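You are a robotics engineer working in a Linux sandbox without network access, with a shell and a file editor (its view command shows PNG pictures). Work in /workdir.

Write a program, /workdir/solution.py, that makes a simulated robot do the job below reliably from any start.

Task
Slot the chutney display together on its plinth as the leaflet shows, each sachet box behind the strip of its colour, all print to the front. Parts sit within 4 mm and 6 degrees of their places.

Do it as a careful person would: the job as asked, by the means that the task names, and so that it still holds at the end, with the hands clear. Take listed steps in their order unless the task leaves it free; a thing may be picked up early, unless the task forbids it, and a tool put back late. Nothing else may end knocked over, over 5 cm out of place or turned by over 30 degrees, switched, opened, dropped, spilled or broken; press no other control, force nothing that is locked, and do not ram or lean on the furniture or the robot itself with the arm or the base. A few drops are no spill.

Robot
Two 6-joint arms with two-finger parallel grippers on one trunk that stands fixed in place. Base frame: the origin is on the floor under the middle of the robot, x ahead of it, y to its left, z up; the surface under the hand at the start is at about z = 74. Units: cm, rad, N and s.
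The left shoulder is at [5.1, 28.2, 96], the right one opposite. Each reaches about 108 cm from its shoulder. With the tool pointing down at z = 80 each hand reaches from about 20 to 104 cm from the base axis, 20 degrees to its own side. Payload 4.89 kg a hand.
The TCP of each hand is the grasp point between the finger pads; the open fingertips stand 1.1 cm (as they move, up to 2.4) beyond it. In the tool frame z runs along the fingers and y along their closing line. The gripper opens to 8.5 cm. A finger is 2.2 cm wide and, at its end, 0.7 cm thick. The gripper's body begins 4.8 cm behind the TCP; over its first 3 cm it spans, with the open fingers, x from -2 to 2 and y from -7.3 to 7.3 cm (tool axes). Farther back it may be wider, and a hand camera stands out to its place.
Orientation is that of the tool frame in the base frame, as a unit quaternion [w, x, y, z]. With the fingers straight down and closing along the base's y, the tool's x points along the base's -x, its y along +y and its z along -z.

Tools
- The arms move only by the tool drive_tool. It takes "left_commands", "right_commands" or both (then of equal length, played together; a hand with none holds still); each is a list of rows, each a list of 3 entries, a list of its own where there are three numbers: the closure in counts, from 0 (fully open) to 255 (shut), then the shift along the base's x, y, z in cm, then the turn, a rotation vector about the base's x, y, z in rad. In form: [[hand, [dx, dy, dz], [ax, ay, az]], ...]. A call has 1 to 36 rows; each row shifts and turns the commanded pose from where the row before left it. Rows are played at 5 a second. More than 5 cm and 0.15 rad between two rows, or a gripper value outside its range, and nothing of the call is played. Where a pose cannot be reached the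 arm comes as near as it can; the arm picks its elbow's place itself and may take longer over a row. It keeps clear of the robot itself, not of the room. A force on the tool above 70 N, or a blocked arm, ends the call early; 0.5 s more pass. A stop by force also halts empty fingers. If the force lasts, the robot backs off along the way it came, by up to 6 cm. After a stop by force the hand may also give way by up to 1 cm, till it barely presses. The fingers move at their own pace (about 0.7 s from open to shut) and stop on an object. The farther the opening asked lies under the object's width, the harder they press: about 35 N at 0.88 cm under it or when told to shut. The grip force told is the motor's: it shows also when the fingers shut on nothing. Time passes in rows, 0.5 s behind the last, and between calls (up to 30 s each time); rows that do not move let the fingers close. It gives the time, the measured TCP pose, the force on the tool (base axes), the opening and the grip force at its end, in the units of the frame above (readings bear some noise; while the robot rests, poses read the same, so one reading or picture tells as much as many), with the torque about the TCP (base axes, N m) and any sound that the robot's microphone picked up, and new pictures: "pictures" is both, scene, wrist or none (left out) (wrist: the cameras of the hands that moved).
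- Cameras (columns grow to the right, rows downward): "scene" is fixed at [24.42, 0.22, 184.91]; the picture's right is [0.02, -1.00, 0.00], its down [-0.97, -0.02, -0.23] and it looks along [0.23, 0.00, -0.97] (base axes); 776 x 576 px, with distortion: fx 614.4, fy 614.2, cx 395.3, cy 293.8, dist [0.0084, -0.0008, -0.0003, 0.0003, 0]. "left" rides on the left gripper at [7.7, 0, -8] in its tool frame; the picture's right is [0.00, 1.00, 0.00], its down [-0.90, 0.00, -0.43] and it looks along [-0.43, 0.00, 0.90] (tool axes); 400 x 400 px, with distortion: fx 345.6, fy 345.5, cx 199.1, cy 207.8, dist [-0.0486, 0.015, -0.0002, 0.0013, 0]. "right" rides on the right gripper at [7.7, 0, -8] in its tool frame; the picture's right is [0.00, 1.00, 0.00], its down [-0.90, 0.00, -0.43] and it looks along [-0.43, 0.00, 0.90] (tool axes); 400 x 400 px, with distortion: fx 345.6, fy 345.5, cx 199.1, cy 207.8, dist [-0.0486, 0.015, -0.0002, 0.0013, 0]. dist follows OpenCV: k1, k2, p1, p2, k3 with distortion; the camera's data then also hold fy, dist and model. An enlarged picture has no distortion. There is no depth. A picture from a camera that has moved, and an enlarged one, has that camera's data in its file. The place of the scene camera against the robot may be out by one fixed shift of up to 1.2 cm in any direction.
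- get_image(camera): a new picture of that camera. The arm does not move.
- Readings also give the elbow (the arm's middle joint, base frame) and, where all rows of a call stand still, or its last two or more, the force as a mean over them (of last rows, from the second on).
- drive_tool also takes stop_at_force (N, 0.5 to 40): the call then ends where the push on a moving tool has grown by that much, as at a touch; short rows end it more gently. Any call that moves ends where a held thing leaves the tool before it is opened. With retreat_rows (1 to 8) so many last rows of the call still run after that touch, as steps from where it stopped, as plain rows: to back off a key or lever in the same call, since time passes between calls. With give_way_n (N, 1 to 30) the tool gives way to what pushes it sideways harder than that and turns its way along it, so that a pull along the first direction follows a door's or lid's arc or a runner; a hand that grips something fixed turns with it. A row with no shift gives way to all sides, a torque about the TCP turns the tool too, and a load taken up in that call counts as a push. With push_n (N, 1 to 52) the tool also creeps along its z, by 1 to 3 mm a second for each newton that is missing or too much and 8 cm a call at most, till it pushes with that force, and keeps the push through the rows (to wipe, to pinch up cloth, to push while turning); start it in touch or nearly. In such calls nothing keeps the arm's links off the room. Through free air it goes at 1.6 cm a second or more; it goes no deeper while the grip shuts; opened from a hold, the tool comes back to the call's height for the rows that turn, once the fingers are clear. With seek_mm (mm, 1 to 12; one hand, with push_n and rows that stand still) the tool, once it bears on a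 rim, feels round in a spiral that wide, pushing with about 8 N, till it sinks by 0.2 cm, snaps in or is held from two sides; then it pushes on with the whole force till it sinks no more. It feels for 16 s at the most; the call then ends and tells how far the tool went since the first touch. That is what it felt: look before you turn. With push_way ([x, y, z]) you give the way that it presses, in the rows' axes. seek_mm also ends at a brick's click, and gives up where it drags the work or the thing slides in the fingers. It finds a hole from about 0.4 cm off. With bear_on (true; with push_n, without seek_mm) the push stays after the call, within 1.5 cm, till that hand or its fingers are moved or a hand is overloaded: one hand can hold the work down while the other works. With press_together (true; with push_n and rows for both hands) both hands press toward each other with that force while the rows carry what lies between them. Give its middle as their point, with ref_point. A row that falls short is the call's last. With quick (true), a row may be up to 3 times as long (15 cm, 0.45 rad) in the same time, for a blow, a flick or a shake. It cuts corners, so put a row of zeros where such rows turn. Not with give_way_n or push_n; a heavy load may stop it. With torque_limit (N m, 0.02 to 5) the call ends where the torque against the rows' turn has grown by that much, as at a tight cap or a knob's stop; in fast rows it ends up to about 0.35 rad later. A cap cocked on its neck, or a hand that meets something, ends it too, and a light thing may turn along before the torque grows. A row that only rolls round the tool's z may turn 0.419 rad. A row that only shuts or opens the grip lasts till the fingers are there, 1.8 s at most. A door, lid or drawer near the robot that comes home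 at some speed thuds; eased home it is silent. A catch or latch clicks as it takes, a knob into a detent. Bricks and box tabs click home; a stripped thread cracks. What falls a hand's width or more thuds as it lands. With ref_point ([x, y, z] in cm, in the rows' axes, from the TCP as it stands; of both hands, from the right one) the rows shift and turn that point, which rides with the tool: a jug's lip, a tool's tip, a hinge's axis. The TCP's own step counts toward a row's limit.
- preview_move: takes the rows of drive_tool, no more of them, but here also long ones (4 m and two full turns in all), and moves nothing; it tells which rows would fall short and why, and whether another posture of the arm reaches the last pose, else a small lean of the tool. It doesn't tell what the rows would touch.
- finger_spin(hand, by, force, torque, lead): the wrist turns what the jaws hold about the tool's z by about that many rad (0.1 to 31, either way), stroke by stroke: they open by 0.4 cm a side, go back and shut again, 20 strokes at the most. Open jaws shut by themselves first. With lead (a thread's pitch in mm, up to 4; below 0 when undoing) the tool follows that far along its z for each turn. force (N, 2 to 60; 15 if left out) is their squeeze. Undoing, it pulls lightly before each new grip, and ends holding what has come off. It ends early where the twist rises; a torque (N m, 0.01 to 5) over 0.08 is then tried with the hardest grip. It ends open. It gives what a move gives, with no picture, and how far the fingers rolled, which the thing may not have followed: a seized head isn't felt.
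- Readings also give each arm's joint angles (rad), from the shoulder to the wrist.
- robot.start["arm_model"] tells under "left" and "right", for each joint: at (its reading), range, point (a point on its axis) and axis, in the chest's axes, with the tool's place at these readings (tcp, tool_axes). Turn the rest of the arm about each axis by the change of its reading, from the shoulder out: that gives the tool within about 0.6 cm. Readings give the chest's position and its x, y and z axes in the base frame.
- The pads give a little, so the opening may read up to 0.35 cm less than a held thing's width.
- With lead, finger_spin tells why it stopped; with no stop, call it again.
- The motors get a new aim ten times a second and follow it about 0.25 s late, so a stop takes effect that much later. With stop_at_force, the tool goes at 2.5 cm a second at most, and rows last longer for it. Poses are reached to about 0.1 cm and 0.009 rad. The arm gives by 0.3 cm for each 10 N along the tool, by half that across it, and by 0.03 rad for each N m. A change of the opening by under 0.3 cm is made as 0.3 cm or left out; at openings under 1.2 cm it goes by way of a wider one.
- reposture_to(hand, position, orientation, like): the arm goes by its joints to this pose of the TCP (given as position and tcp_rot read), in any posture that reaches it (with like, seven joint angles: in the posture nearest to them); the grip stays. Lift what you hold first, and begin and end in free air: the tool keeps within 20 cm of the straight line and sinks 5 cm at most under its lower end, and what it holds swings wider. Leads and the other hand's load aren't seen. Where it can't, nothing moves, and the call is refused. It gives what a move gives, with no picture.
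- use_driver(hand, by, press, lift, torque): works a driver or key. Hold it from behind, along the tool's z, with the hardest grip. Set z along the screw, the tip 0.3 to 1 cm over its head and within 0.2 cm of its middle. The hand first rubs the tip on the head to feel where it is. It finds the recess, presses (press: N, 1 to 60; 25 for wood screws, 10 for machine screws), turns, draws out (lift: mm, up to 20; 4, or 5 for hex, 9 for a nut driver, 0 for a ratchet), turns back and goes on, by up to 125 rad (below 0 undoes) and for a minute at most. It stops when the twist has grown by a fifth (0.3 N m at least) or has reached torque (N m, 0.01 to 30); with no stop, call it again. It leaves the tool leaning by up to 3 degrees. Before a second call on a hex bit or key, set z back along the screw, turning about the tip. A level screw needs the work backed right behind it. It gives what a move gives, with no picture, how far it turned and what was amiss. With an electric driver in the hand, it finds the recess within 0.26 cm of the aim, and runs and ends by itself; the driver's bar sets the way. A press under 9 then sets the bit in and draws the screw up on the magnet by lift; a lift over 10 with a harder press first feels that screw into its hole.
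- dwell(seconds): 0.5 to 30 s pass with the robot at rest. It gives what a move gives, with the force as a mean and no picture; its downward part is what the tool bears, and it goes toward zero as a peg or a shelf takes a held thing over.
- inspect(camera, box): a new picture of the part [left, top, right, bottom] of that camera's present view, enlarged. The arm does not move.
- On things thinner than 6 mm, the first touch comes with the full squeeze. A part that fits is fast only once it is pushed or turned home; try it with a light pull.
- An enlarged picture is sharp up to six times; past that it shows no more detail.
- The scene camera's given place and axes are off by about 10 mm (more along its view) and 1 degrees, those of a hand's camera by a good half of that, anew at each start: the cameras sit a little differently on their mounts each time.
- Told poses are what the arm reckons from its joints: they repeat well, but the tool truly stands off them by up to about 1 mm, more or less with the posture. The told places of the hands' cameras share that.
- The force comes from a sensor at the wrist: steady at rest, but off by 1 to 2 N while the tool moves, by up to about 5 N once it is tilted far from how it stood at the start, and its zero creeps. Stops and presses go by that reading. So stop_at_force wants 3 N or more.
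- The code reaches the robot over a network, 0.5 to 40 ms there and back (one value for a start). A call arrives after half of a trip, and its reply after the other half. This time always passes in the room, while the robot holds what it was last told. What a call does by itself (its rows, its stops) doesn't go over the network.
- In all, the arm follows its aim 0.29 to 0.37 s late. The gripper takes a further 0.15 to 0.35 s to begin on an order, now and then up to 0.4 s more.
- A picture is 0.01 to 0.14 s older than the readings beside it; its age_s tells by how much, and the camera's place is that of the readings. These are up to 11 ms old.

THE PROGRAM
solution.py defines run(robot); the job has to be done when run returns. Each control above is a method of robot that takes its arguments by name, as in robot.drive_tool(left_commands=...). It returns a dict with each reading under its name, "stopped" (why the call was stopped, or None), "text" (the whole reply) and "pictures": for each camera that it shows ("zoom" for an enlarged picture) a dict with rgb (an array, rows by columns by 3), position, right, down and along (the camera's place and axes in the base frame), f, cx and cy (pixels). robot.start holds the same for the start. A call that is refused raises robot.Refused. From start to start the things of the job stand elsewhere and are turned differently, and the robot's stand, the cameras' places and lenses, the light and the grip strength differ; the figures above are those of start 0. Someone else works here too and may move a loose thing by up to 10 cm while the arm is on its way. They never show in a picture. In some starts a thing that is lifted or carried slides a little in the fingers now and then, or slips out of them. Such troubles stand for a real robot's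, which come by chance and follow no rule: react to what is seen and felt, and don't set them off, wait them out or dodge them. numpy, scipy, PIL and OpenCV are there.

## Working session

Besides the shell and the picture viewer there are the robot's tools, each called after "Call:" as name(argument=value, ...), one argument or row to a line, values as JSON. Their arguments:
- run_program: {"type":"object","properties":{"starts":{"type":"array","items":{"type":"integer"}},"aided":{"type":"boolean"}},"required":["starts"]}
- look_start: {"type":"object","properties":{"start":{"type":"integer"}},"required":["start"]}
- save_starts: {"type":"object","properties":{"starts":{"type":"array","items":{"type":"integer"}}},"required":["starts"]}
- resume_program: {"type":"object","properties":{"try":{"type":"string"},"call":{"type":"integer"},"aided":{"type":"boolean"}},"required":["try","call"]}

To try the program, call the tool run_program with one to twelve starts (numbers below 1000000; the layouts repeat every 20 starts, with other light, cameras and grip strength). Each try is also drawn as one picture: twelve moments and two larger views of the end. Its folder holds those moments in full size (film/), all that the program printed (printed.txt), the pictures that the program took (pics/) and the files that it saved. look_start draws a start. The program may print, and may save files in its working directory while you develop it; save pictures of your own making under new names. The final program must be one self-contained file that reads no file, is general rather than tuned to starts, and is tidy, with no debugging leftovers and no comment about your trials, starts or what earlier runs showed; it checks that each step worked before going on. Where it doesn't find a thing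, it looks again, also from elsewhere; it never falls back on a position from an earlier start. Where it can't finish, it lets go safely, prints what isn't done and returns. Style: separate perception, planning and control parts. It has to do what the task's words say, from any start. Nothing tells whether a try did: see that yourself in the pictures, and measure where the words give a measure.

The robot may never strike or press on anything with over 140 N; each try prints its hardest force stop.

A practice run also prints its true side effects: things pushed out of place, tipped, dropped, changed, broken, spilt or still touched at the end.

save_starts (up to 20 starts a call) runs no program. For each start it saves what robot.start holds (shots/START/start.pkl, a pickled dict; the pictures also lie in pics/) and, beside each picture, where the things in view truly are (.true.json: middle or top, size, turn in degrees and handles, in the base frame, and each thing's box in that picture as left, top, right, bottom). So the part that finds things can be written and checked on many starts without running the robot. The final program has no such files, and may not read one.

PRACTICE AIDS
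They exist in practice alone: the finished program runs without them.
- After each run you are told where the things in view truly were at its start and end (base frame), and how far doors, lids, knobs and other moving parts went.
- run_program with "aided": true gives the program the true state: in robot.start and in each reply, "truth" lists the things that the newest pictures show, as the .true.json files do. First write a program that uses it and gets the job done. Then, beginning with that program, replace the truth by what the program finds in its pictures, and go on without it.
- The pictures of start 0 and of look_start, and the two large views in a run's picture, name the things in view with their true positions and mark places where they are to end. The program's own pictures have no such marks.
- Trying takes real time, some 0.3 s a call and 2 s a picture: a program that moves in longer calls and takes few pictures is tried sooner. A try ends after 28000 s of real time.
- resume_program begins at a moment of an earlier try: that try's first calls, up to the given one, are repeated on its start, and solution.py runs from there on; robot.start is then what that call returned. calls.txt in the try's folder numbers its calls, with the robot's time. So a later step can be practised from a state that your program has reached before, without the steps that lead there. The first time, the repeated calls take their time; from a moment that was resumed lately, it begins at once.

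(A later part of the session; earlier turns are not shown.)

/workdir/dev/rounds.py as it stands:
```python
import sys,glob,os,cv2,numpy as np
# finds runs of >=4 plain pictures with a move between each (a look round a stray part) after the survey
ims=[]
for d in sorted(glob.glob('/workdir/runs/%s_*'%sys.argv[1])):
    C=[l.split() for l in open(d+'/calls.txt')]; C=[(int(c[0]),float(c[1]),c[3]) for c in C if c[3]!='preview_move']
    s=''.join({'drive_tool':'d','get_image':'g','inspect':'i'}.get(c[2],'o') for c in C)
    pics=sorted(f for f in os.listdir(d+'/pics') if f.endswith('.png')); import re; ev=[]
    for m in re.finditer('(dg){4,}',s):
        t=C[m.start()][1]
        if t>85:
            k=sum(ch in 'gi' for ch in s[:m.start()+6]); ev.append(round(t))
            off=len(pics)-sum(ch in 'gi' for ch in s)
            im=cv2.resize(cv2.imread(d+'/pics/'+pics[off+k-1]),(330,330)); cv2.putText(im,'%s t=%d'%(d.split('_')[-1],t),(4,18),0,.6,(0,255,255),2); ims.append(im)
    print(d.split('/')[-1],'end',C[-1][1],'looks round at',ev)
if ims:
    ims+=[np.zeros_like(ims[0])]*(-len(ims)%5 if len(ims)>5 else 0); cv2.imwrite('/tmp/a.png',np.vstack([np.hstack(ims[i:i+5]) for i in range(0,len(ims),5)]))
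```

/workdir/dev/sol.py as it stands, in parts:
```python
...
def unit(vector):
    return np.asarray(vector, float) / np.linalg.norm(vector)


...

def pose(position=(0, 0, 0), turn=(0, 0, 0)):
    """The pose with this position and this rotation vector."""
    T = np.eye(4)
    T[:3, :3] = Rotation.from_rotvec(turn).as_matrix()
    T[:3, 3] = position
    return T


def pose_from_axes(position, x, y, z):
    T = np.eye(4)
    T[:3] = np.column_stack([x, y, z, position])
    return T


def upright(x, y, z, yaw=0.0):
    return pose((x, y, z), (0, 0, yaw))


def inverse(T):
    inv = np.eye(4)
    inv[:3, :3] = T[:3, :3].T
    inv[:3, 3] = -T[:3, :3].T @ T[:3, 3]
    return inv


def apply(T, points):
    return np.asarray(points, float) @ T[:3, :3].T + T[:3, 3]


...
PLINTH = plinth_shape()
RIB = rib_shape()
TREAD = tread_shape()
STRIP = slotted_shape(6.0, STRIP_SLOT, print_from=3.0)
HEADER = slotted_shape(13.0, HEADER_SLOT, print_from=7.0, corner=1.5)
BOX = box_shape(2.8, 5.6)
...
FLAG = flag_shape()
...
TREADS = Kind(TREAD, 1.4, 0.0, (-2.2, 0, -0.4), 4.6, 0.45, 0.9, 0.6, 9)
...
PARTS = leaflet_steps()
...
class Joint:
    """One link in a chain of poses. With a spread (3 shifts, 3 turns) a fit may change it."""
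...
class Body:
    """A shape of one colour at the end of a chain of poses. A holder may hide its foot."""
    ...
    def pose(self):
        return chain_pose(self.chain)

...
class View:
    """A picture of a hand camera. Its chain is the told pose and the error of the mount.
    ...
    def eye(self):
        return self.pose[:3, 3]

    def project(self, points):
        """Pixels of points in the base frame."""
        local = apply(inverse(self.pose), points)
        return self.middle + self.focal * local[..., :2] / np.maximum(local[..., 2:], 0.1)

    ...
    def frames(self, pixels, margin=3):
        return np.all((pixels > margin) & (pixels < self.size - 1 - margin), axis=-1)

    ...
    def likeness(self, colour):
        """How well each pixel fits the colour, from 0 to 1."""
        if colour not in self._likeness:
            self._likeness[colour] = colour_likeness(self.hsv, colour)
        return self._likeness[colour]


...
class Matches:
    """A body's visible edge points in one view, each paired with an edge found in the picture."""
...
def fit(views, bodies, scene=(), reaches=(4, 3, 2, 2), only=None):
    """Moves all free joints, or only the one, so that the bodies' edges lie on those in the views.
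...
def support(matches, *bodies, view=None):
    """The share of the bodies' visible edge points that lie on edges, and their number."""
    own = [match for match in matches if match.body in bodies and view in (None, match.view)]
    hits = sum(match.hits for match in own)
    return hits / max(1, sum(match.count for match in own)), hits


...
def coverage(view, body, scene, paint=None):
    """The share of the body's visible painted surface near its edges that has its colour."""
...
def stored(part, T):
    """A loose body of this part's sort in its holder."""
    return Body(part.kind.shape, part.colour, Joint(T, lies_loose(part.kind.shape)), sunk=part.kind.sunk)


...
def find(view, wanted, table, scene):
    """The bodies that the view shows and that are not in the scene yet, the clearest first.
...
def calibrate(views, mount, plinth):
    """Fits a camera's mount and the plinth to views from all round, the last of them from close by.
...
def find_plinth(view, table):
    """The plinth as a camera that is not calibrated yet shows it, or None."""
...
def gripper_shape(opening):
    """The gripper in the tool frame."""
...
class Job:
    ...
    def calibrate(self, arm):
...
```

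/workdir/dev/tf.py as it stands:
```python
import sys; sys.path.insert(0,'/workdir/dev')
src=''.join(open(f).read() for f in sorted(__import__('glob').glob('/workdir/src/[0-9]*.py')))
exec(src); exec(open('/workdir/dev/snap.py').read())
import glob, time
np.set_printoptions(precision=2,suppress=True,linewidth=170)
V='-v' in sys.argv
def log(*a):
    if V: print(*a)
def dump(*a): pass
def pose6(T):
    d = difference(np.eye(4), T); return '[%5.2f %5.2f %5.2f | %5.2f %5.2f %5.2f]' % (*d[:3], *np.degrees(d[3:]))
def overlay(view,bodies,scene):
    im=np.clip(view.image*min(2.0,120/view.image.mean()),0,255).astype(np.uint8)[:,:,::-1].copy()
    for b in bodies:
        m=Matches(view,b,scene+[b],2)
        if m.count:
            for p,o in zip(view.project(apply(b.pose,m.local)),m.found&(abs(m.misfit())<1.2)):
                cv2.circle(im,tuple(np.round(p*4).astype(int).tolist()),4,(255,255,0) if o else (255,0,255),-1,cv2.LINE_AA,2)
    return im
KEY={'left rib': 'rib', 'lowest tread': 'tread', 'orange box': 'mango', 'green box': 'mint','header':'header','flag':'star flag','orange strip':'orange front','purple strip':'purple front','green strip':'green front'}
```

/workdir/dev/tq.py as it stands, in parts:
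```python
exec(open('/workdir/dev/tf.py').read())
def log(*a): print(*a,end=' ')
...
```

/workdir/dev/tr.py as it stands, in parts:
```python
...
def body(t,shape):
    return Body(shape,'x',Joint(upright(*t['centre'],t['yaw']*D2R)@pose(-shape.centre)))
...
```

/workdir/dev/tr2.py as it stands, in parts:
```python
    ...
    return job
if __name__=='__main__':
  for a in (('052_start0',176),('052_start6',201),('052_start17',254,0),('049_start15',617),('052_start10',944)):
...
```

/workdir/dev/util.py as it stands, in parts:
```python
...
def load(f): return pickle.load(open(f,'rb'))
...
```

View /tmp/a.png

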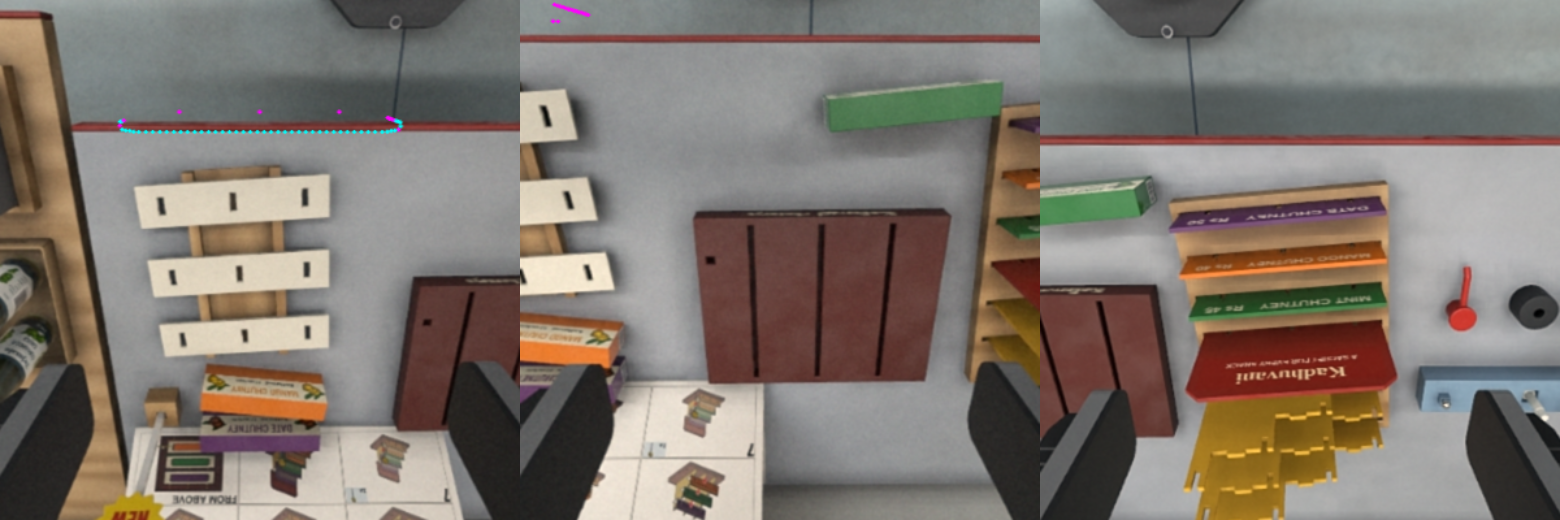

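```bash
cd /workdir && python3 dev/check.py <<'E'
42: display plinth middle [60.3, -5.8, 75.2], turned -96.0 degrees; stepped rib middle [61.2, 1.7, 83.9], turned -6.0 degrees; stepped rib middle [60.4, -5.8, 83.9], turned -6.0 degrees; stepped rib middle [59.6, -13.2, 83.9], turned -6.0 degrees; display tread middle [54.2, -5.1, 80.6], turned -96.0 degrees; orange front strip middle [51.5, -4.8, 79.8], turned -96.0 degrees; mango sachet box middle [54.0, -5.0, 83.7], turned -96.0 degrees; display tread middle [60.1, -5.7, 85.1], turned -96.0 degrees; green front strip middle [57.4, -5.5, 84.3], turned -96.0 degrees; mint sachet box middle [60.1, -5.8, 88.2], turned -96.0 degrees; display tread middle [66.0, -6.4, 89.6], turned -96.0 degrees; purple front strip middle [63.4, -6.1, 88.8], turned -96.0 degrees; date sachet box middle [66.1, -6.5, 92.7], turned -96.0 degrees; red header board middle [69.3, -6.7, 95.9], turned -96.0 degrees; star flag middle [52.8, -17.0, 85.2], turned -96.0 degrees
43: display plinth middle [54.0, 2.3, 75.2], turned -83.0 degrees; stepped rib middle [53.1, 9.7, 83.9], turned 7.0 degrees; stepped rib middle [54.0, 2.3, 83.9], turned 8.0 degrees; stepped rib middle [55.0, -5.2, 83.9], turned 8.0 degrees; display tread middle [47.8, 1.5, 80.6], turned -82.0 degrees; orange front strip middle [45.1, 1.1, 79.8], turned -83.0 degrees; mango sachet box middle [47.8, 1.6, 83.7], turned -82.0 degrees; display tread middle [53.7, 2.3, 85.1], turned -83.0 degrees; green front strip middle [51.1, 1.9, 84.3], turned -82.0 degrees; mint sachet box middle [53.7, 2.3, 88.2], turned -82.0 degrees; display tread middle [59.7, 3.0, 89.6], turned -83.0 degrees; purple front strip middle [57.0, 2.7, 88.8], turned -82.0 degrees; date sachet box middle [59.7, 3.1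, 92.7], turned -82.0 degrees; red header board middle [63.0, 3.4, 95.9], turned -82.0 degrees; star flag middle [49.3, -10.3, 85.2], turned -83.0 degrees
44: display plinth middle [57.8, 3.4, 75.2], turned -95.0 degrees; stepped rib middle [58.4, 10.8, 83.9], turned -5.0 degrees; stepped rib middle [57.7, 3.4, 83.9], turned -5.0 degrees; stepped rib middle [57.1, -4.1, 83.9], turned -5.0 degrees; display tread middle [51.5, 3.9, 80.6], turned -95.0 degrees; orange front strip middle [48.8, 4.1, 79.8], turned -95.0 degrees; mango sachet box middle [51.4, 3.9, 83.7], turned -95.0 degrees; display tread middle [57.5, 3.4, 85.1], turned -95.0 degrees; green front strip middle [54.8, 3.6, 84.3], turned -95.0 degrees; mint sachet box middle [57.4, 3.4, 88.2], turned -95.0 degrees; display tread middle [63.4, 2.9, 89.6], turned -95.0 degrees; purple front strip middle [60.8, 3.1, 88.8], turned -95.0 degrees; date sachet box middle [63.4, 2.8, 92.7], turned -95.0 degrees; red header board middle [66.7, 2.6, 95.9], turned -95.0 degrees; star flag middle [50.6, -8.4, 85.2], turned -95.0 degrees
45: display plinth middle [61.8, -6.2, 75.2], turned -88.0 degrees; stepped rib middle [61.5, 1.3, 83.9], turned 2.0 degrees; stepped rib middle [61.8, -6.2, 83.9], turned 2.0 degrees; stepped rib middle [62.1, -13.7, 83.9], turned 2.0 degrees; display tread middle [55.4, -6.4, 80.6], turned -88.0 degrees; orange front strip middle [52.8, -6.5, 79.8], turned -88.0 degrees; mango sachet box middle [55.5, -6.4, 83.7], turned -88.0 degrees; display tread middle [61.4, -6.2, 85.1], turned -88.0 degrees; green front strip middle [58.8, -6.3, 84.3], turned -88.0 degrees; mint sachet box middle [61.4, -6.1, 88.1], turned -88.0 degrees; display tread middle [67.4, -6.0, 89.6], turned -88.0 degrees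; purple front strip middle [64.8, -6.1, 88.8], turned -88.0 degrees; date sachet box middle [67.5, -6.0, 92.7], turned -88.0 degrees; red header board middle [70.7, -5.9, 95.9], turned -88.0 degrees; star flag middle [56.0, -18.4, 85.2], turned -88.0 degrees
47: display plinth middle [60.2, 13.5, 75.2], turned -96.0 degrees; stepped rib middle [61.0, 20.9, 83.9], turned -6.0 degrees; stepped rib middle [60.2, 13.5, 83.9], turned -6.0 degrees; stepped rib middle [59.4, 6.0, 83.9], turned -6.0 degrees; display tread middle [53.9, 14.1, 80.6], turned -96.0 degrees; orange front strip middle [51.2, 14.4, 79.8], turned -96.0 degrees; mango sachet box middle [53.9, 14.2, 83.7], turned -96.0 degrees; display tread middle [59.9, 13.4, 85.1], turned -96.0 degrees; green front strip middle [57.2, 13.8, 84.3], turned -96.0 degrees; mint sachet box middle [59.8, 13.5, 88.2], turned -96.0 degrees; display tread middle [65.8, 12.9, 89.6], turned -96.0 degrees; purple front strip middle [63.2, 13.1, 88.8], turned -96.0 degrees; date sachet box middle [65.8, 12.7, 92.7], turned -96.0 degrees; red header board middle [69.1, 12.5, 95.9], turned -96.0 degrees; star flag middle [52.6, 2.4, 85.2], turned -96.0 degrees
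E
python3 dev/rounds.py 060; ls shots | paste -s; ls shots/1; python3 -c "
import json;t=json.load(open('/workdir/shots/1/pics/000_scene.true.json')) if __import__('os').path.exists('/workdir/shots/1/pics/000_scene.true.json') else None
print(str(t)[:400])"; ls runs | paste -s | cut -c1-2500
```

```text
42 14 parts; worst 0.16 cm (display tread); worst turn 0
43 14 parts; worst 0.12 cm (star flag); worst turn 1
44 14 parts; worst 0.36 cm (star flag); worst turn 0
45 14 parts; worst 0.16 cm (mint sachet box); worst turn 0
47 14 parts; worst 0.19 cm (star flag); worst turn 0
060_start41 end 1009.4 looks round at [122, 180, 246, 305, 362, 402, 500, 706]
060_start42 end 813.8 looks round at []
060_start43 end 996.4 looks round at []
060_start44 end 1031.6 looks round at [253, 343, 379, 465]
060_start45 end 934.6 looks round at [621]
060_start47 end 1047.1 looks round at [153, 399, 767]
0	1	10	11	12	13	14	15	16	17	18	19	2	3	4	5	6	7	8	9
pics
start.pkl
{'time_s': 0.0, 'things': [{'name': 'display plinth', 'centre': [58.7, -7.1, 75.2], 'size': [27.0, 21.6, 2.5], 'yaw': -89.0, 'tilt': 0, 'foot_top_z': [74.0, 76.5], 'box': [334, 209, 535, 371]}, {'name': 'stepped rib', 'centre': [61.6, 29.5, 84.0], 'size': [19.8, 0.5, 18.9], 'yaw': -85.0, 'tilt': 0, 'foot_top_z': [74.6, 93.5], 'box': [339, 88, 386, 183]}, {'name': 'stepped rib', 'centre': [66.6, 30
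002_start0	003_start0	004_start0	005_start0	006_start0	006_start1	006_start10	006_start11	006_start2	006_start3	006_start4	006_start5	006_start6	006_start7	006_start8	006_start9	007_start6	008_start6	009_start6	010_start0	011_start0	012_start0	013_start0	014_start0	015_start0	016_start0	017_start0	017_start1	017_start2	018_start0	018_start2	019_start0	019_start2	020_start3	020_start4	020_start5	021_start4	021_start5	021_start6	022_start0	022_start1	022_start2	022_start7	022_start8	022_start9	023_start0	023_start8	024_start6	024_start9	025_start10	025_start11	025_start12	025_start13	025_start14	025_start15	026_start14	027_start0	027_start16	027_start17	027_start18	027_start19	027_start3	027_start7	027_start9	028_start17	029_start16	029_start17	029_start18	029_start19	030_start17	031_start0	031_start1	031_start2	031_start3	032_start2	033_start2	034_start2	035_start2	036_start2	037_start3	038_start24	038_start25	038_start26	038_start27	038_start28	038_start29	039_start26	040_start26	041_start26	042_start30	042_start31	042_start32	042_start33	042_start34	042_start46	043_start33	044_start33	045_start33	046_start33	047_start31	048_start12	048_start14	048_start4	048_start9	049_start13	049_start15	049_start18	049_start5	049_start7	050_start15	051_start15	052_start0	052_start10	052_start17	052_start2	052_start6	053_start0	054_start6	055_start10	056_start1	056_start11	056_start16	056_start17	056_start3	056_start8	057_start2	057_start7	058_start16	059_start35	059_start36	059_start37	059_start38	059_start39	059_start40	060_start41	060_start42	060_start43	060_start44	060_start45	060_start47	061_start41
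```

View /tmp/a.png

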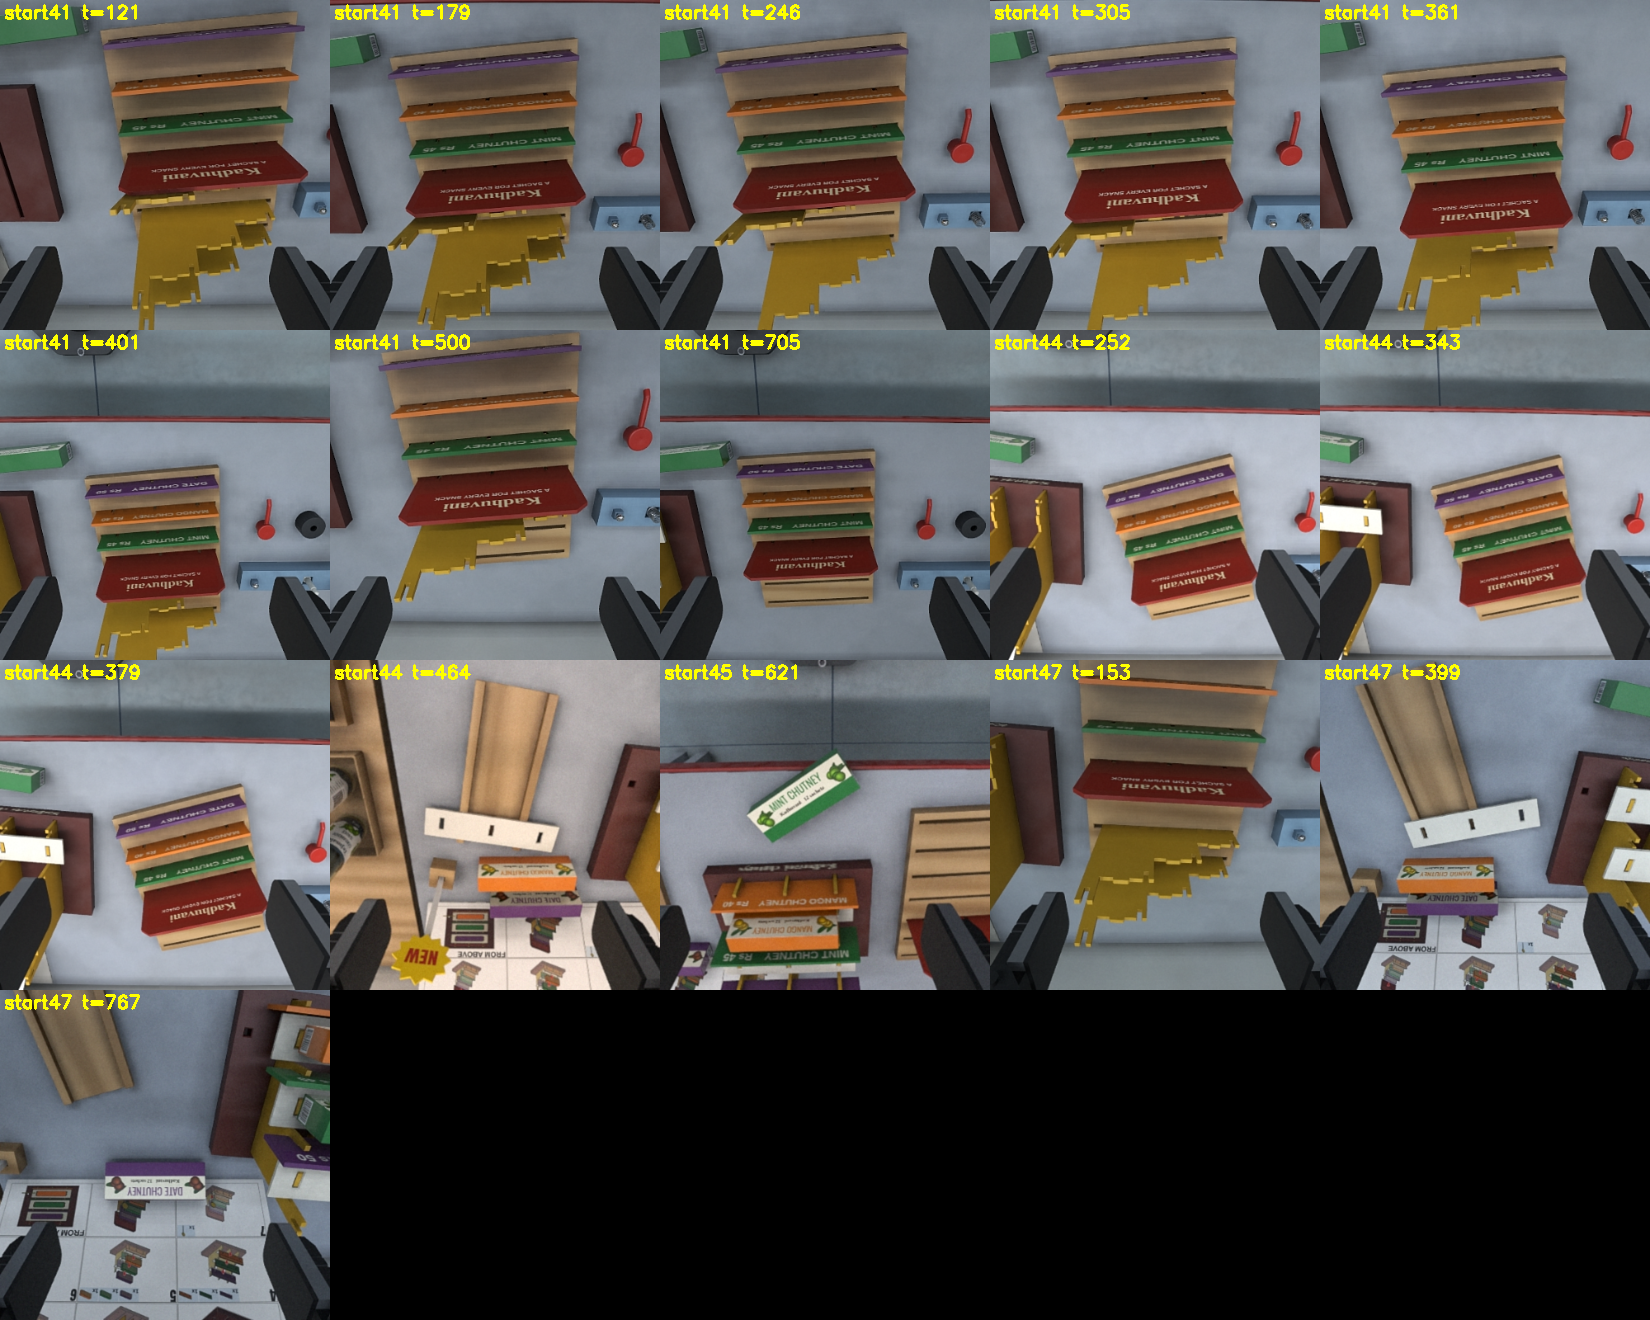

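```bash
cd /workdir && cat > dev/ghost.py <<'E'
# replays calibration and the survey on a try's recorded pictures; lists finds that are not true
exec(open('/workdir/dev/tf.py').read())
import json, os, re, pickle
from PIL import Image
def pic(f):
    d=json.load(open(f.replace('.png','.json'))); d['rgb']=np.array(Image.open(f).convert('RGB')); return d
MOUNT=pose_from_axes(np.array([7.7,0,-8]),np.array([0,1.,0]),np.array([-.902,0,-.431]),np.array([-.431,0,.902]))
def mkview(f,mount,tint=None,width=8.5):
    p=pic(f); cam=pose_from_axes(*(p[k] for k in ('position','right','down','along')))
    return View(p,mount,[Body(gripper_shape(width),None,Joint(cam@inverse(MOUNT)))],tint)
def calib(run):
    F=sorted(f for f in glob.glob(run+'/pics/*.png') if '/000_' not in f); F.sort(key=lambda f:int(os.path.basename(f).split('_')[0]))
    cache=run+'/calib.pk'
    if os.path.exists(cache):
        i,P,M,tints=pickle.load(open(cache,'rb'))
        return F,i,Body(PLINTH,'maroon',Joint(P)),{k:Joint(v) for k,v in M.items()},tints
    if not all('right' in f for f in F[:7]) or not all('left' in f for f in F[7:13]): return None
    mounts={k:Joint(np.eye(4)) for k in('left','right')}; tints={}
    plinth=find_plinth(mkview(F[0],mounts['right']),74.0)
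    if plinth is None: return None
    for k,fs in (('right',F[1:7]),('left',F[7:13])):
        vs=[mkview(f,mounts[k]) for f in fs]; tints[k]=np.median([v.tint for v in vs],axis=0)
        if not calibrate(vs,mounts[k],plinth): return None
    pickle.dump((13,plinth.pose,{k:v.T for k,v in mounts.items()},tints),open(cache,'wb'))
    return F,13,plinth,mounts,tints
NAME={(RIB,'gold'):'stepped rib',(TREAD,'cream'):'display tread',(HEADER,'red'):'red header',(FLAG,'yellow'):'star flag'}
for c,n in (('orange','mango'),('green','mint'),('purple','date')): NAME[STRIP,c]=c+' front'; NAME[BOX,c]=n+' sachet'
def truth(run):
    s=int(run.split('start')[-1])%20
    T={}
    for f in glob.glob('/workdir/shots/%d/pics/*.true.json'%s):
        for t in json.load(open(f))['things']: T[t['name'],tuple(t['centre'])]=t
    return list(T.values())
def wanted_all():
    need={}
    for p in PARTS: need.setdefault((p.kind,p.colour),[]).append(p)
    return [(ps[0],len(ps)) for ps in need.values()]
def breadth_of(view,body):
    s=body.shape; eye=unit(apply(inverse(body.pose),view.eye)-s.centre); size=s.upper-s.lower
    return np.abs(eye)@(size.prod()/size)/size.max()
if __name__=='__main__':
  for run in sys.argv[1:]:
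    r=calib(run)
    if r is None: print(run,'skipped'); continue
    F,i,plinth,mounts,tints=r; T=truth(run); out=[]; seen={}
    for k,f in enumerate(F[i:i+8]):
        if 'zoom' in f: break
        side='left' if 'left' in f else 'right'; v=mkview(f,mounts[side],tints[side])
        for b in find(v,wanted_all(),plinth.pose[2,3],[plinth]):
            name=NAME[b.shape,b.colour]
            d=min([np.linalg.norm((b.centre-t['centre'])[:2]) for t in T if t['name'].startswith(name)],default=99)
            m=[Matches(v,b,[plinth],2)]
            if d>1.2: out.append('  FALSE %s in %s at %s off %.1f breadth %.1f support %.2f/%d cover %.2f'%(name,os.path.basename(f),b.centre,d,breadth_of(v,b),*support(m,b),coverage(v,b,[plinth])))
            elif b.shape is HEADER: seen[k]=round(breadth_of(v,b),1)
    print(os.path.basename(run),'views',k,'header breadth',seen,flush=True)
    for o in out: print(o,flush=True)
E
export OMP_NUM_THREADS=1 OPENBLAS_NUM_THREADS=1
(timeout 560 python3 dev/ghost.py runs/060_* runs/056_* runs/042_* > /tmp/g1.txt 2>&1 &) ; timeout 560 python3 dev/ghost.py runs/059_* runs/038_* runs/052_* > /tmp/g2.txt 2>&1; sleep 5; cat /tmp/g1.txt /tmp/g2.txt
```

```text
060_start41 views 6 header breadth {2: np.float64(7.9), 4: np.float64(3.2)}
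  FALSE red header in 064_right.png at [ 33.92 -31.72  81.01] off 64.9 breadth 1.4 support 0.88/49 cover 0.73
060_start42 views 5 header breadth {2: np.float64(9.2), 4: np.float64(5.5)}
060_start43 views 6 header breadth {2: np.float64(7.2), 4: np.float64(2.2)}
060_start44 views 7 header breadth {2: np.float64(8.6), 4: np.float64(4.6), 6: np.float64(10.0)}
060_start45 views 4 header breadth {2: np.float64(7.8)}
060_start47 views 4 header breadth {2: np.float64(7.3)}
056_start1 views 4 header breadth {2: np.float64(7.7)}
056_start11 views 5 header breadth {2: np.float64(9.8), 4: np.float64(7.1)}
056_start16 views 3 header breadth {2: np.float64(7.5)}
056_start17 views 3 header breadth {2: np.float64(8.0)}
056_start3 views 6 header breadth {2: np.float64(7.3), 4: np.float64(2.3)}
056_start8 views 5 header breadth {2: np.float64(9.5), 4: np.float64(6.2)}
042_start30 views 5 header breadth {2: np.float64(8.4), 4: np.float64(4.0)}
042_start31 views 7 header breadth {2: np.float64(9.8), 4: np.float64(7.1), 7: np.float64(3.7)}
  FALSE mint sachet in 090_left.png at [68.11 36.45 76.78] off 32.9 breadth 6.1 support 0.81/76 cover 1.00
  FALSE mango sachet in 090_left.png at [60.15 39.63 76.76] off 57.5 breadth 6.0 support 0.82/67 cover 0.96
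042_start32 views 5 header breadth {2: np.float64(9.5), 4: np.float64(6.9)}
  FALSE mango sachet in 069_left.png at [61.11 30.78 76.84] off 57.5 breadth 5.6 support 0.82/77 cover 1.00
  FALSE date sachet in 069_left.png at [56.46 30.81 76.83] off 61.5 breadth 5.4 support 0.77/72 cover 1.00
059_start35 views 4 header breadth {2: np.float64(7.5)}
059_start36 views 4 header breadth {2: np.float64(7.3)}
059_start37 views 6 header breadth {2: np.float64(8.1), 4: np.float64(3.6)}
059_start38 views 5 header breadth {2: np.float64(8.6), 4: np.float64(4.5)}
059_start39 views 5 header breadth {2: np.float64(8.1), 4: np.float64(3.4)}
  FALSE mango sachet in 069_left.png at [46.11 21.24 76.66] off 55.9 breadth 4.9 support 0.73/64 cover 1.00
059_start40 views 3 header breadth {2: np.float64(8.0)}
038_start24 views 5 header breadth {2: np.float64(8.6), 4: np.float64(4.8)}
runs/038_start25 skipped
038_start26 views 7 header breadth {2: np.float64(5.9), 6: np.float64(7.7)}
038_start27 views 5 header breadth {2: np.float64(7.3), 4: np.float64(2.6)}
runs/038_start28 skipped
038_start29 views 5 header breadth {2: np.float64(8.0), 4: np.float64(3.5)}
  FALSE mango sachet in 069_left.png at [48.58 25.74 76.63] off 60.4 breadth 4.9 support 0.78/69 cover 1.00
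052_start0 views 5 header breadth {2: np.float64(8.0), 4: np.float64(3.4)}
052_start10 views 5 header breadth {2: np.float64(8.3), 4: np.float64(4.4)}
052_start17 views 7 header breadth {2: np.float64(8.1), 4: np.float64(3.5), 6: np.float64(9.0)}
052_start2 views 5 header breadth {2: np.float64(9.1), 4: np.float64(5.4)}
052_start6 views 7 header breadth {2: np.float64(5.6), 6: np.float64(7.4)}
```

```bash
cd /workdir && cat > dev/piclist.py <<'E'
import sys,os
run=sys.argv[1]; a,b=map(float,sys.argv[2:4])
L=[l.split() for l in open(run+'/calls.txt')]
Q=sorted((f for f in os.listdir(run+'/pics') if f.endswith('png') and not f.startswith('000')),key=lambda f:int(f.split('_')[0]))
pics=[float(l[1]) for l in L if l[3] in('get_image','inspect')]
print(' '.join('%s@%d'%(q[:-4].replace('_left','L').replace('_right','R').replace('_zoom','Z'),p) for q,p in zip(Q,pics) if a<=p<=b))
E
python3 dev/piclist.py runs/060_start44 230 520; python3 dev/piclist.py runs/060_start44 900 1100
```

```text
196Z@233 197L@233 201Z@238 202L@238 208Z@247 214R@252 218R@259 222L@262 226R@264 231L@269 235R@273 239L@277 243L@281 248R@284 252R@289 257Z@295 263R@302 271Z@318 272R@318 277Z@323 278R@323 281Z@327 282R@327 290Z@338 295R@343 299R@349 303L@353 308R@356 313Z@363 318R@370 325R@379 329R@384 333L@388 337R@390 340R@397 344R@399 347R@402 350R@405 353R@408 358Z@419 364R@426 372Z@443 373R@443 376Z@445 377R@445 381Z@450 382R@450 385Z@455 386R@455 390R@464 393R@467 397R@470 400R@473 403R@476 412R@503
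673R@902 674L@902 680R@917 681L@917 685R@925 686L@925 689R@931 690L@931 696Z@940 701R@946 710Z@967 711R@967 715Z@973 716R@973 721Z@983 722R@983 725Z@987 726R@987 732Z@998 733R@998 736Z@1002 737R@1002 742Z@1012 743R@1012 746Z@1018 747R@1018 750L@1021 754R@1025
```

```bash
cd /workdir && P=runs/060_start44/pics; python3 dev/mont.py /tmp/a.png 5 330 $P/208_zoom.png $P/214_right.png $P/257_zoom.png $P/263_right.png $P/290_zoom.png $P/295_right.png $P/313_zoom.png $P/318_right.png $P/358_zoom.png $P/364_right.png  $P/385_zoom.png $P/412_right.png $P/736_zoom.png $P/746_zoom.png $P/747_right.png; sed -n '/^def tread_shape/,/^def /p' src/20_kit.py;  sed -n '/^def inspection_poses/,/^def /p' src/40_planning.py
```

```text
def tread_shape():
    marks = throats([(x, 0, SLOT, 1.9) for x in RIB_PLACES], BOARD)
    return Shape([block((-10, 10), (-2.3, 2.3), (0, BOARD))], marks=marks, anchor=(1.5, 0, BOARD))


def box_shape(depth, height):
def inspection_poses(body, floor):
    """Tool poses that show a part's top and one of its long faces, best first."""
    heading = wrap(2 * yaw_of(body.pose) + np.pi) / 2
    choices = ((0, 22), (0, 16), (0, -20), (40, 25), (-40, 25), (90, 10), (-90, 10))
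    return [viewpoint(body.centre, heading + np.radians(turn), np.radians(slant), 34, floor) for turn, slant in choices]


def watching_poses(side, part, place, plinth_yaw, floor):
```

View /tmp/a.png

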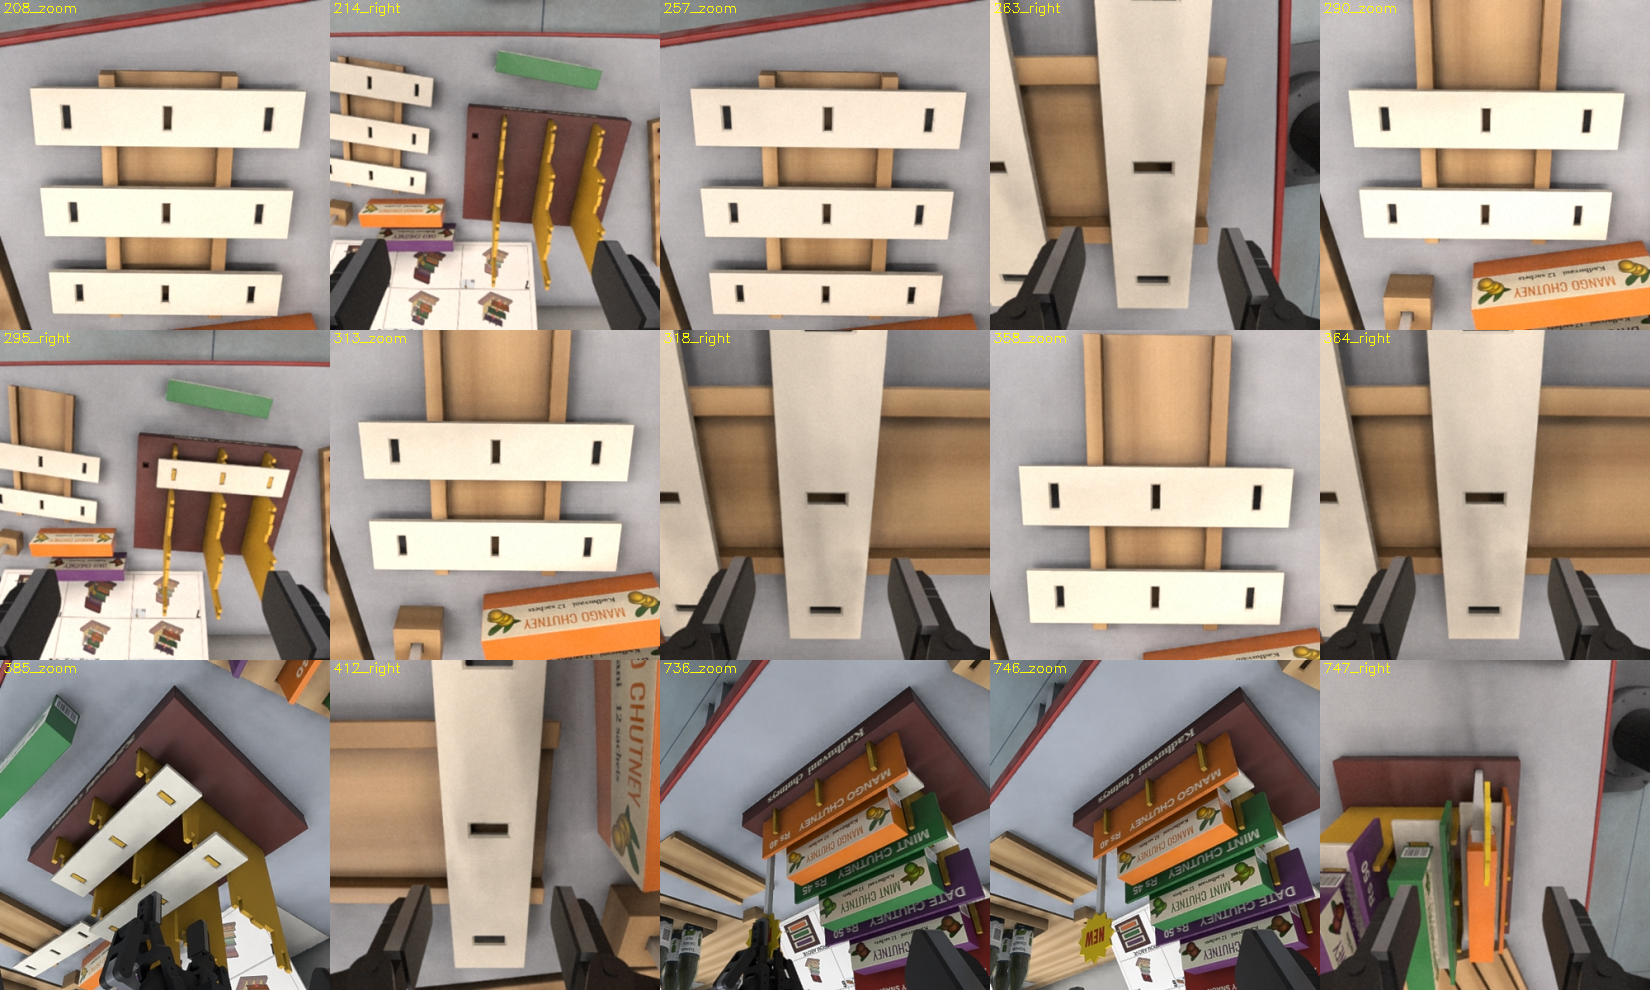

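```bash
cd /workdir && cat > /tmp/t.py <<'E'
import sys; sys.argv=['x']; __name__='x'
exec(open('/workdir/dev/ghost.py').read())
run='/workdir/runs/060_start44'
F,i,plinth,mounts,tints=calib(run); T=truth(run); print(tints)
ims=[]
for n in ('208_zoom','257_zoom','290_zoom','313_zoom','358_zoom','218_right','299_right'):
    f=run+'/pics/%s.png'%n; v=mkview(f,mounts['right'],tints['right']); raw=pic(f)['rgb']
    bs=[stored(PARTS[3],upright(*t['centre'][:2],plinth.pose[2,3]+TREADS.rest,np.radians(t['yaw']))) for t in T if t['name']=='display tread']
    m=fit([v],bs,[],(12,8,5,3,2))
    s=''
    for b in bs:
        px=v.project(apply(b.pose,np.array([[x,0,.5] for x in (-4,-2,2,4)]))).astype(int)
        if not v.frames(px).all(): continue
        s+=' | %.2f cov %.2f raw %s hsv %s'%(support(m,b)[0],coverage(v,b,bs),np.median(raw[px[:,1],px[:,0]],0).astype(int),np.median(v.hsv[px[:,1],px[:,0]],0)[:2])
    print(n,s)
    ims.append(cv2.cvtColor((v.likeness('cream')*255).astype(np.uint8),cv2.COLOR_GRAY2BGR))
cv2.imwrite('/tmp/a.png',np.hstack([cv2.resize(i,(250,250)) for i in ims]))
E
python3 /tmp/t.py; grep -n "cream" src/*.py
```

```text
{'right': array([1.03, 1.  , 1.  ]), 'left': array([0.96, 1.  , 1.06])}
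208_zoom  | 0.45 cov 0.81 raw [253 247 224] hsv [67.52  0.09] | 0.63 cov 0.61 raw [254 255 234] hsv [84.73  0.08] | 0.92 cov 0.91 raw [252 246 221] hsv [66.93  0.1 ]
257_zoom  | 0.70 cov 1.00 raw [253 236 215] hsv [41.52  0.12] | 0.97 cov 1.00 raw [253 240 218] hsv [51.87  0.1 ] | 0.99 cov 1.00 raw [255 236 215] hsv [40.76  0.13]
290_zoom  | 0.00 cov 0.02 raw [208 159 115] hsv [31.6   0.43] | 0.45 cov 0.69 raw [254 253 230] hsv [81.04  0.09] | 0.64 cov 0.52 raw [253 253 245] hsv [125.18   0.04]
313_zoom  | 0.00 cov 0.02 raw [199 155 111] hsv [32.45  0.42] | 0.62 cov 0.84 raw [255 247 224] hsv [60.16  0.1 ] | 0.71 cov 0.61 raw [253 254 235] hsv [90.57  0.07]
358_zoom  | 0.00 cov 0.01 raw [202 158 114] hsv [32.48  0.42] | 0.61 cov 0.84 raw [254 240 217] hsv [47.66  0.12] | 0.67 cov 0.61 raw [254 255 233] hsv [85.51  0.08]
218_right  | 0.26 cov 0.14 raw [255 255 245] hsv [109.84   0.04] | 0.17 cov 0.22 raw [253 253 241] hsv [103.42   0.05] | 0.16 cov 0.29 raw [255 255 244] hsv [107.51   0.04]
299_right  | 0.02 cov 0.27 raw [202 155 110] hsv [31.86  0.44] | 0.38 cov 0.83 raw [254 251 228] hsv [74.4   0.09] | 0.69 cov 0.98 raw [254 253 229] hsv [76.43  0.09]
src/20_kit.py:150:    parts += [Part(f"{name} tread", TREADS, "cream", upright(0, y + TAB_BEHIND, z)) for name, _, y, z in tiers]
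src/30_perception.py:16:    "cream": (22, 62, 0.085, 0.27),
```

View /tmp/a.png

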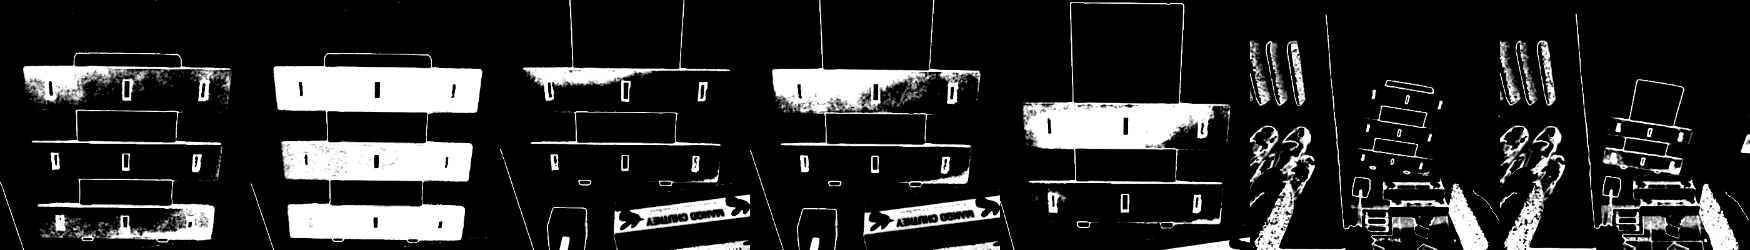

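```bash
cd /workdir && cat > /tmp/t.py <<'E'
import sys; sys.argv=['x']; __name__='x'
exec(open('/workdir/dev/ghost.py').read())
for run in sorted(glob.glob('/workdir/runs/*/calib.pk')):
    run=os.path.dirname(run); F,i,plinth,mounts,tints=calib(run); T=truth(run)
    f=F[i+1]; v=mkview(f,mounts['right'],tints['right']); raw=v.image*v.tint
    px=v.project(np.array([np.array(t['centre'])+(0,y,.25) for t in T if t['name']=='display tread' for y in (-4,4)])).astype(int); px=px[v.frames(px)]
    leaf=raw[370:398,100:300].reshape(-1,3); leaf=leaf[leaf.sum(1)>np.percentile(leaf.sum(1),70)]
    print(os.path.basename(run),np.median(raw[px[:,1],px[:,0]],0).astype(int),np.median(leaf,0).astype(int),tints['right'])
E
python3 /tmp/t.py; cat dev/ed.py
```

```text
038_start24 [188 190 185] [180 183 187] [0.95 1.   1.08]
038_start26 [194 199 196] [183 188 195] [0.93 1.   1.1 ]
038_start27 [199 194 186] [179 176 175] [0.98 1.   1.06]
038_start29 [205 212 206] [201 209 211] [0.92 1.   1.08]
042_start30 [185 192 189] [183 191 197] [0.91 1.   1.1 ]
042_start31 [201 194 186] [185 180 180] [0.99 1.   1.07]
042_start32 [218 222 230] [210 215 230] [0.93 1.   1.15]
042_start33 [254 250 240] [254 246 244] [1.02 1.   1.05]
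042_start34 [189 193 187] [173 178 180] [0.93 1.   1.07]
042_start46 [212 210 208] [223 223 231] [0.96 1.   1.1 ]
052_start0 [174 168 166] [176 173 177] [0.98 1.   1.1 ]
052_start10 [184 190 187] [183 188 193] [0.92 1.   1.1 ]
052_start17 [218 214 199] [225 221 216] [0.97 1.   1.04]
052_start2 [209 204 197] [207 203 206] [0.98 1.   1.07]
052_start6 [233 235 232] [239 243 248] [0.95 1.   1.1 ]
056_start1 [224 229 226] [228 234 240] [0.93 1.   1.09]
056_start11 [254 254 254] [244 249 252] [0.93 1.   1.11]
056_start16 [243 233 220] [235 229 225] [0.99 1.   1.04]
056_start17 [218 213 199] [225 221 215] [0.97 1.   1.04]
056_start3 [230 224 218] [230 225 228] [0.98 1.   1.08]
056_start8 [208 219 212] [197 209 212] [0.9  1.   1.08]
059_start35 [221 207 197] [212 200 198] [1.02 1.   1.05]
059_start36 [192 195 195] [189 193 202] [0.95 1.   1.11]
059_start37 [181 193 197] [170 181 192] [0.89 1.   1.15]
059_start38 [193 198 195] [178 183 188] [0.93 1.   1.09]
059_start39 [195 199 197] [190 196 201] [0.92 1.   1.1 ]
059_start40 [209 191 174] [203 188 179] [1.05 1.   1.01]
060_start41 [221 226 219] [216 221 223] [0.93 1.   1.08]
060_start42 [237 237 231] [232 234 236] [0.96 1.   1.07]
060_start43 [214 216 223] [212 215 231] [0.94 1.   1.16]
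060_start44 [253 253 237] [254 253 243] [1.03 1.   1.  ]
060_start45 [199 196 187] [193 191 192] [0.98 1.   1.06]
060_start47 [186 193 194] [173 181 189] [0.91 1.   1.12]
def sub(path, old, new, cnt=1):
    path = '/workdir/src/' + {'g':'10_geometry.py','k':'20_kit.py','p':'30_perception.py','l':'40_planning.py','c':'50_control.py','j':'60_job.py'}.get(path, path)
    s = open(path).read()
    assert s.count(old) >= 1, (path, old)
    open(path, 'w').write(s.replace(old, new) if cnt == 0 else s.replace(old, new, cnt))
```

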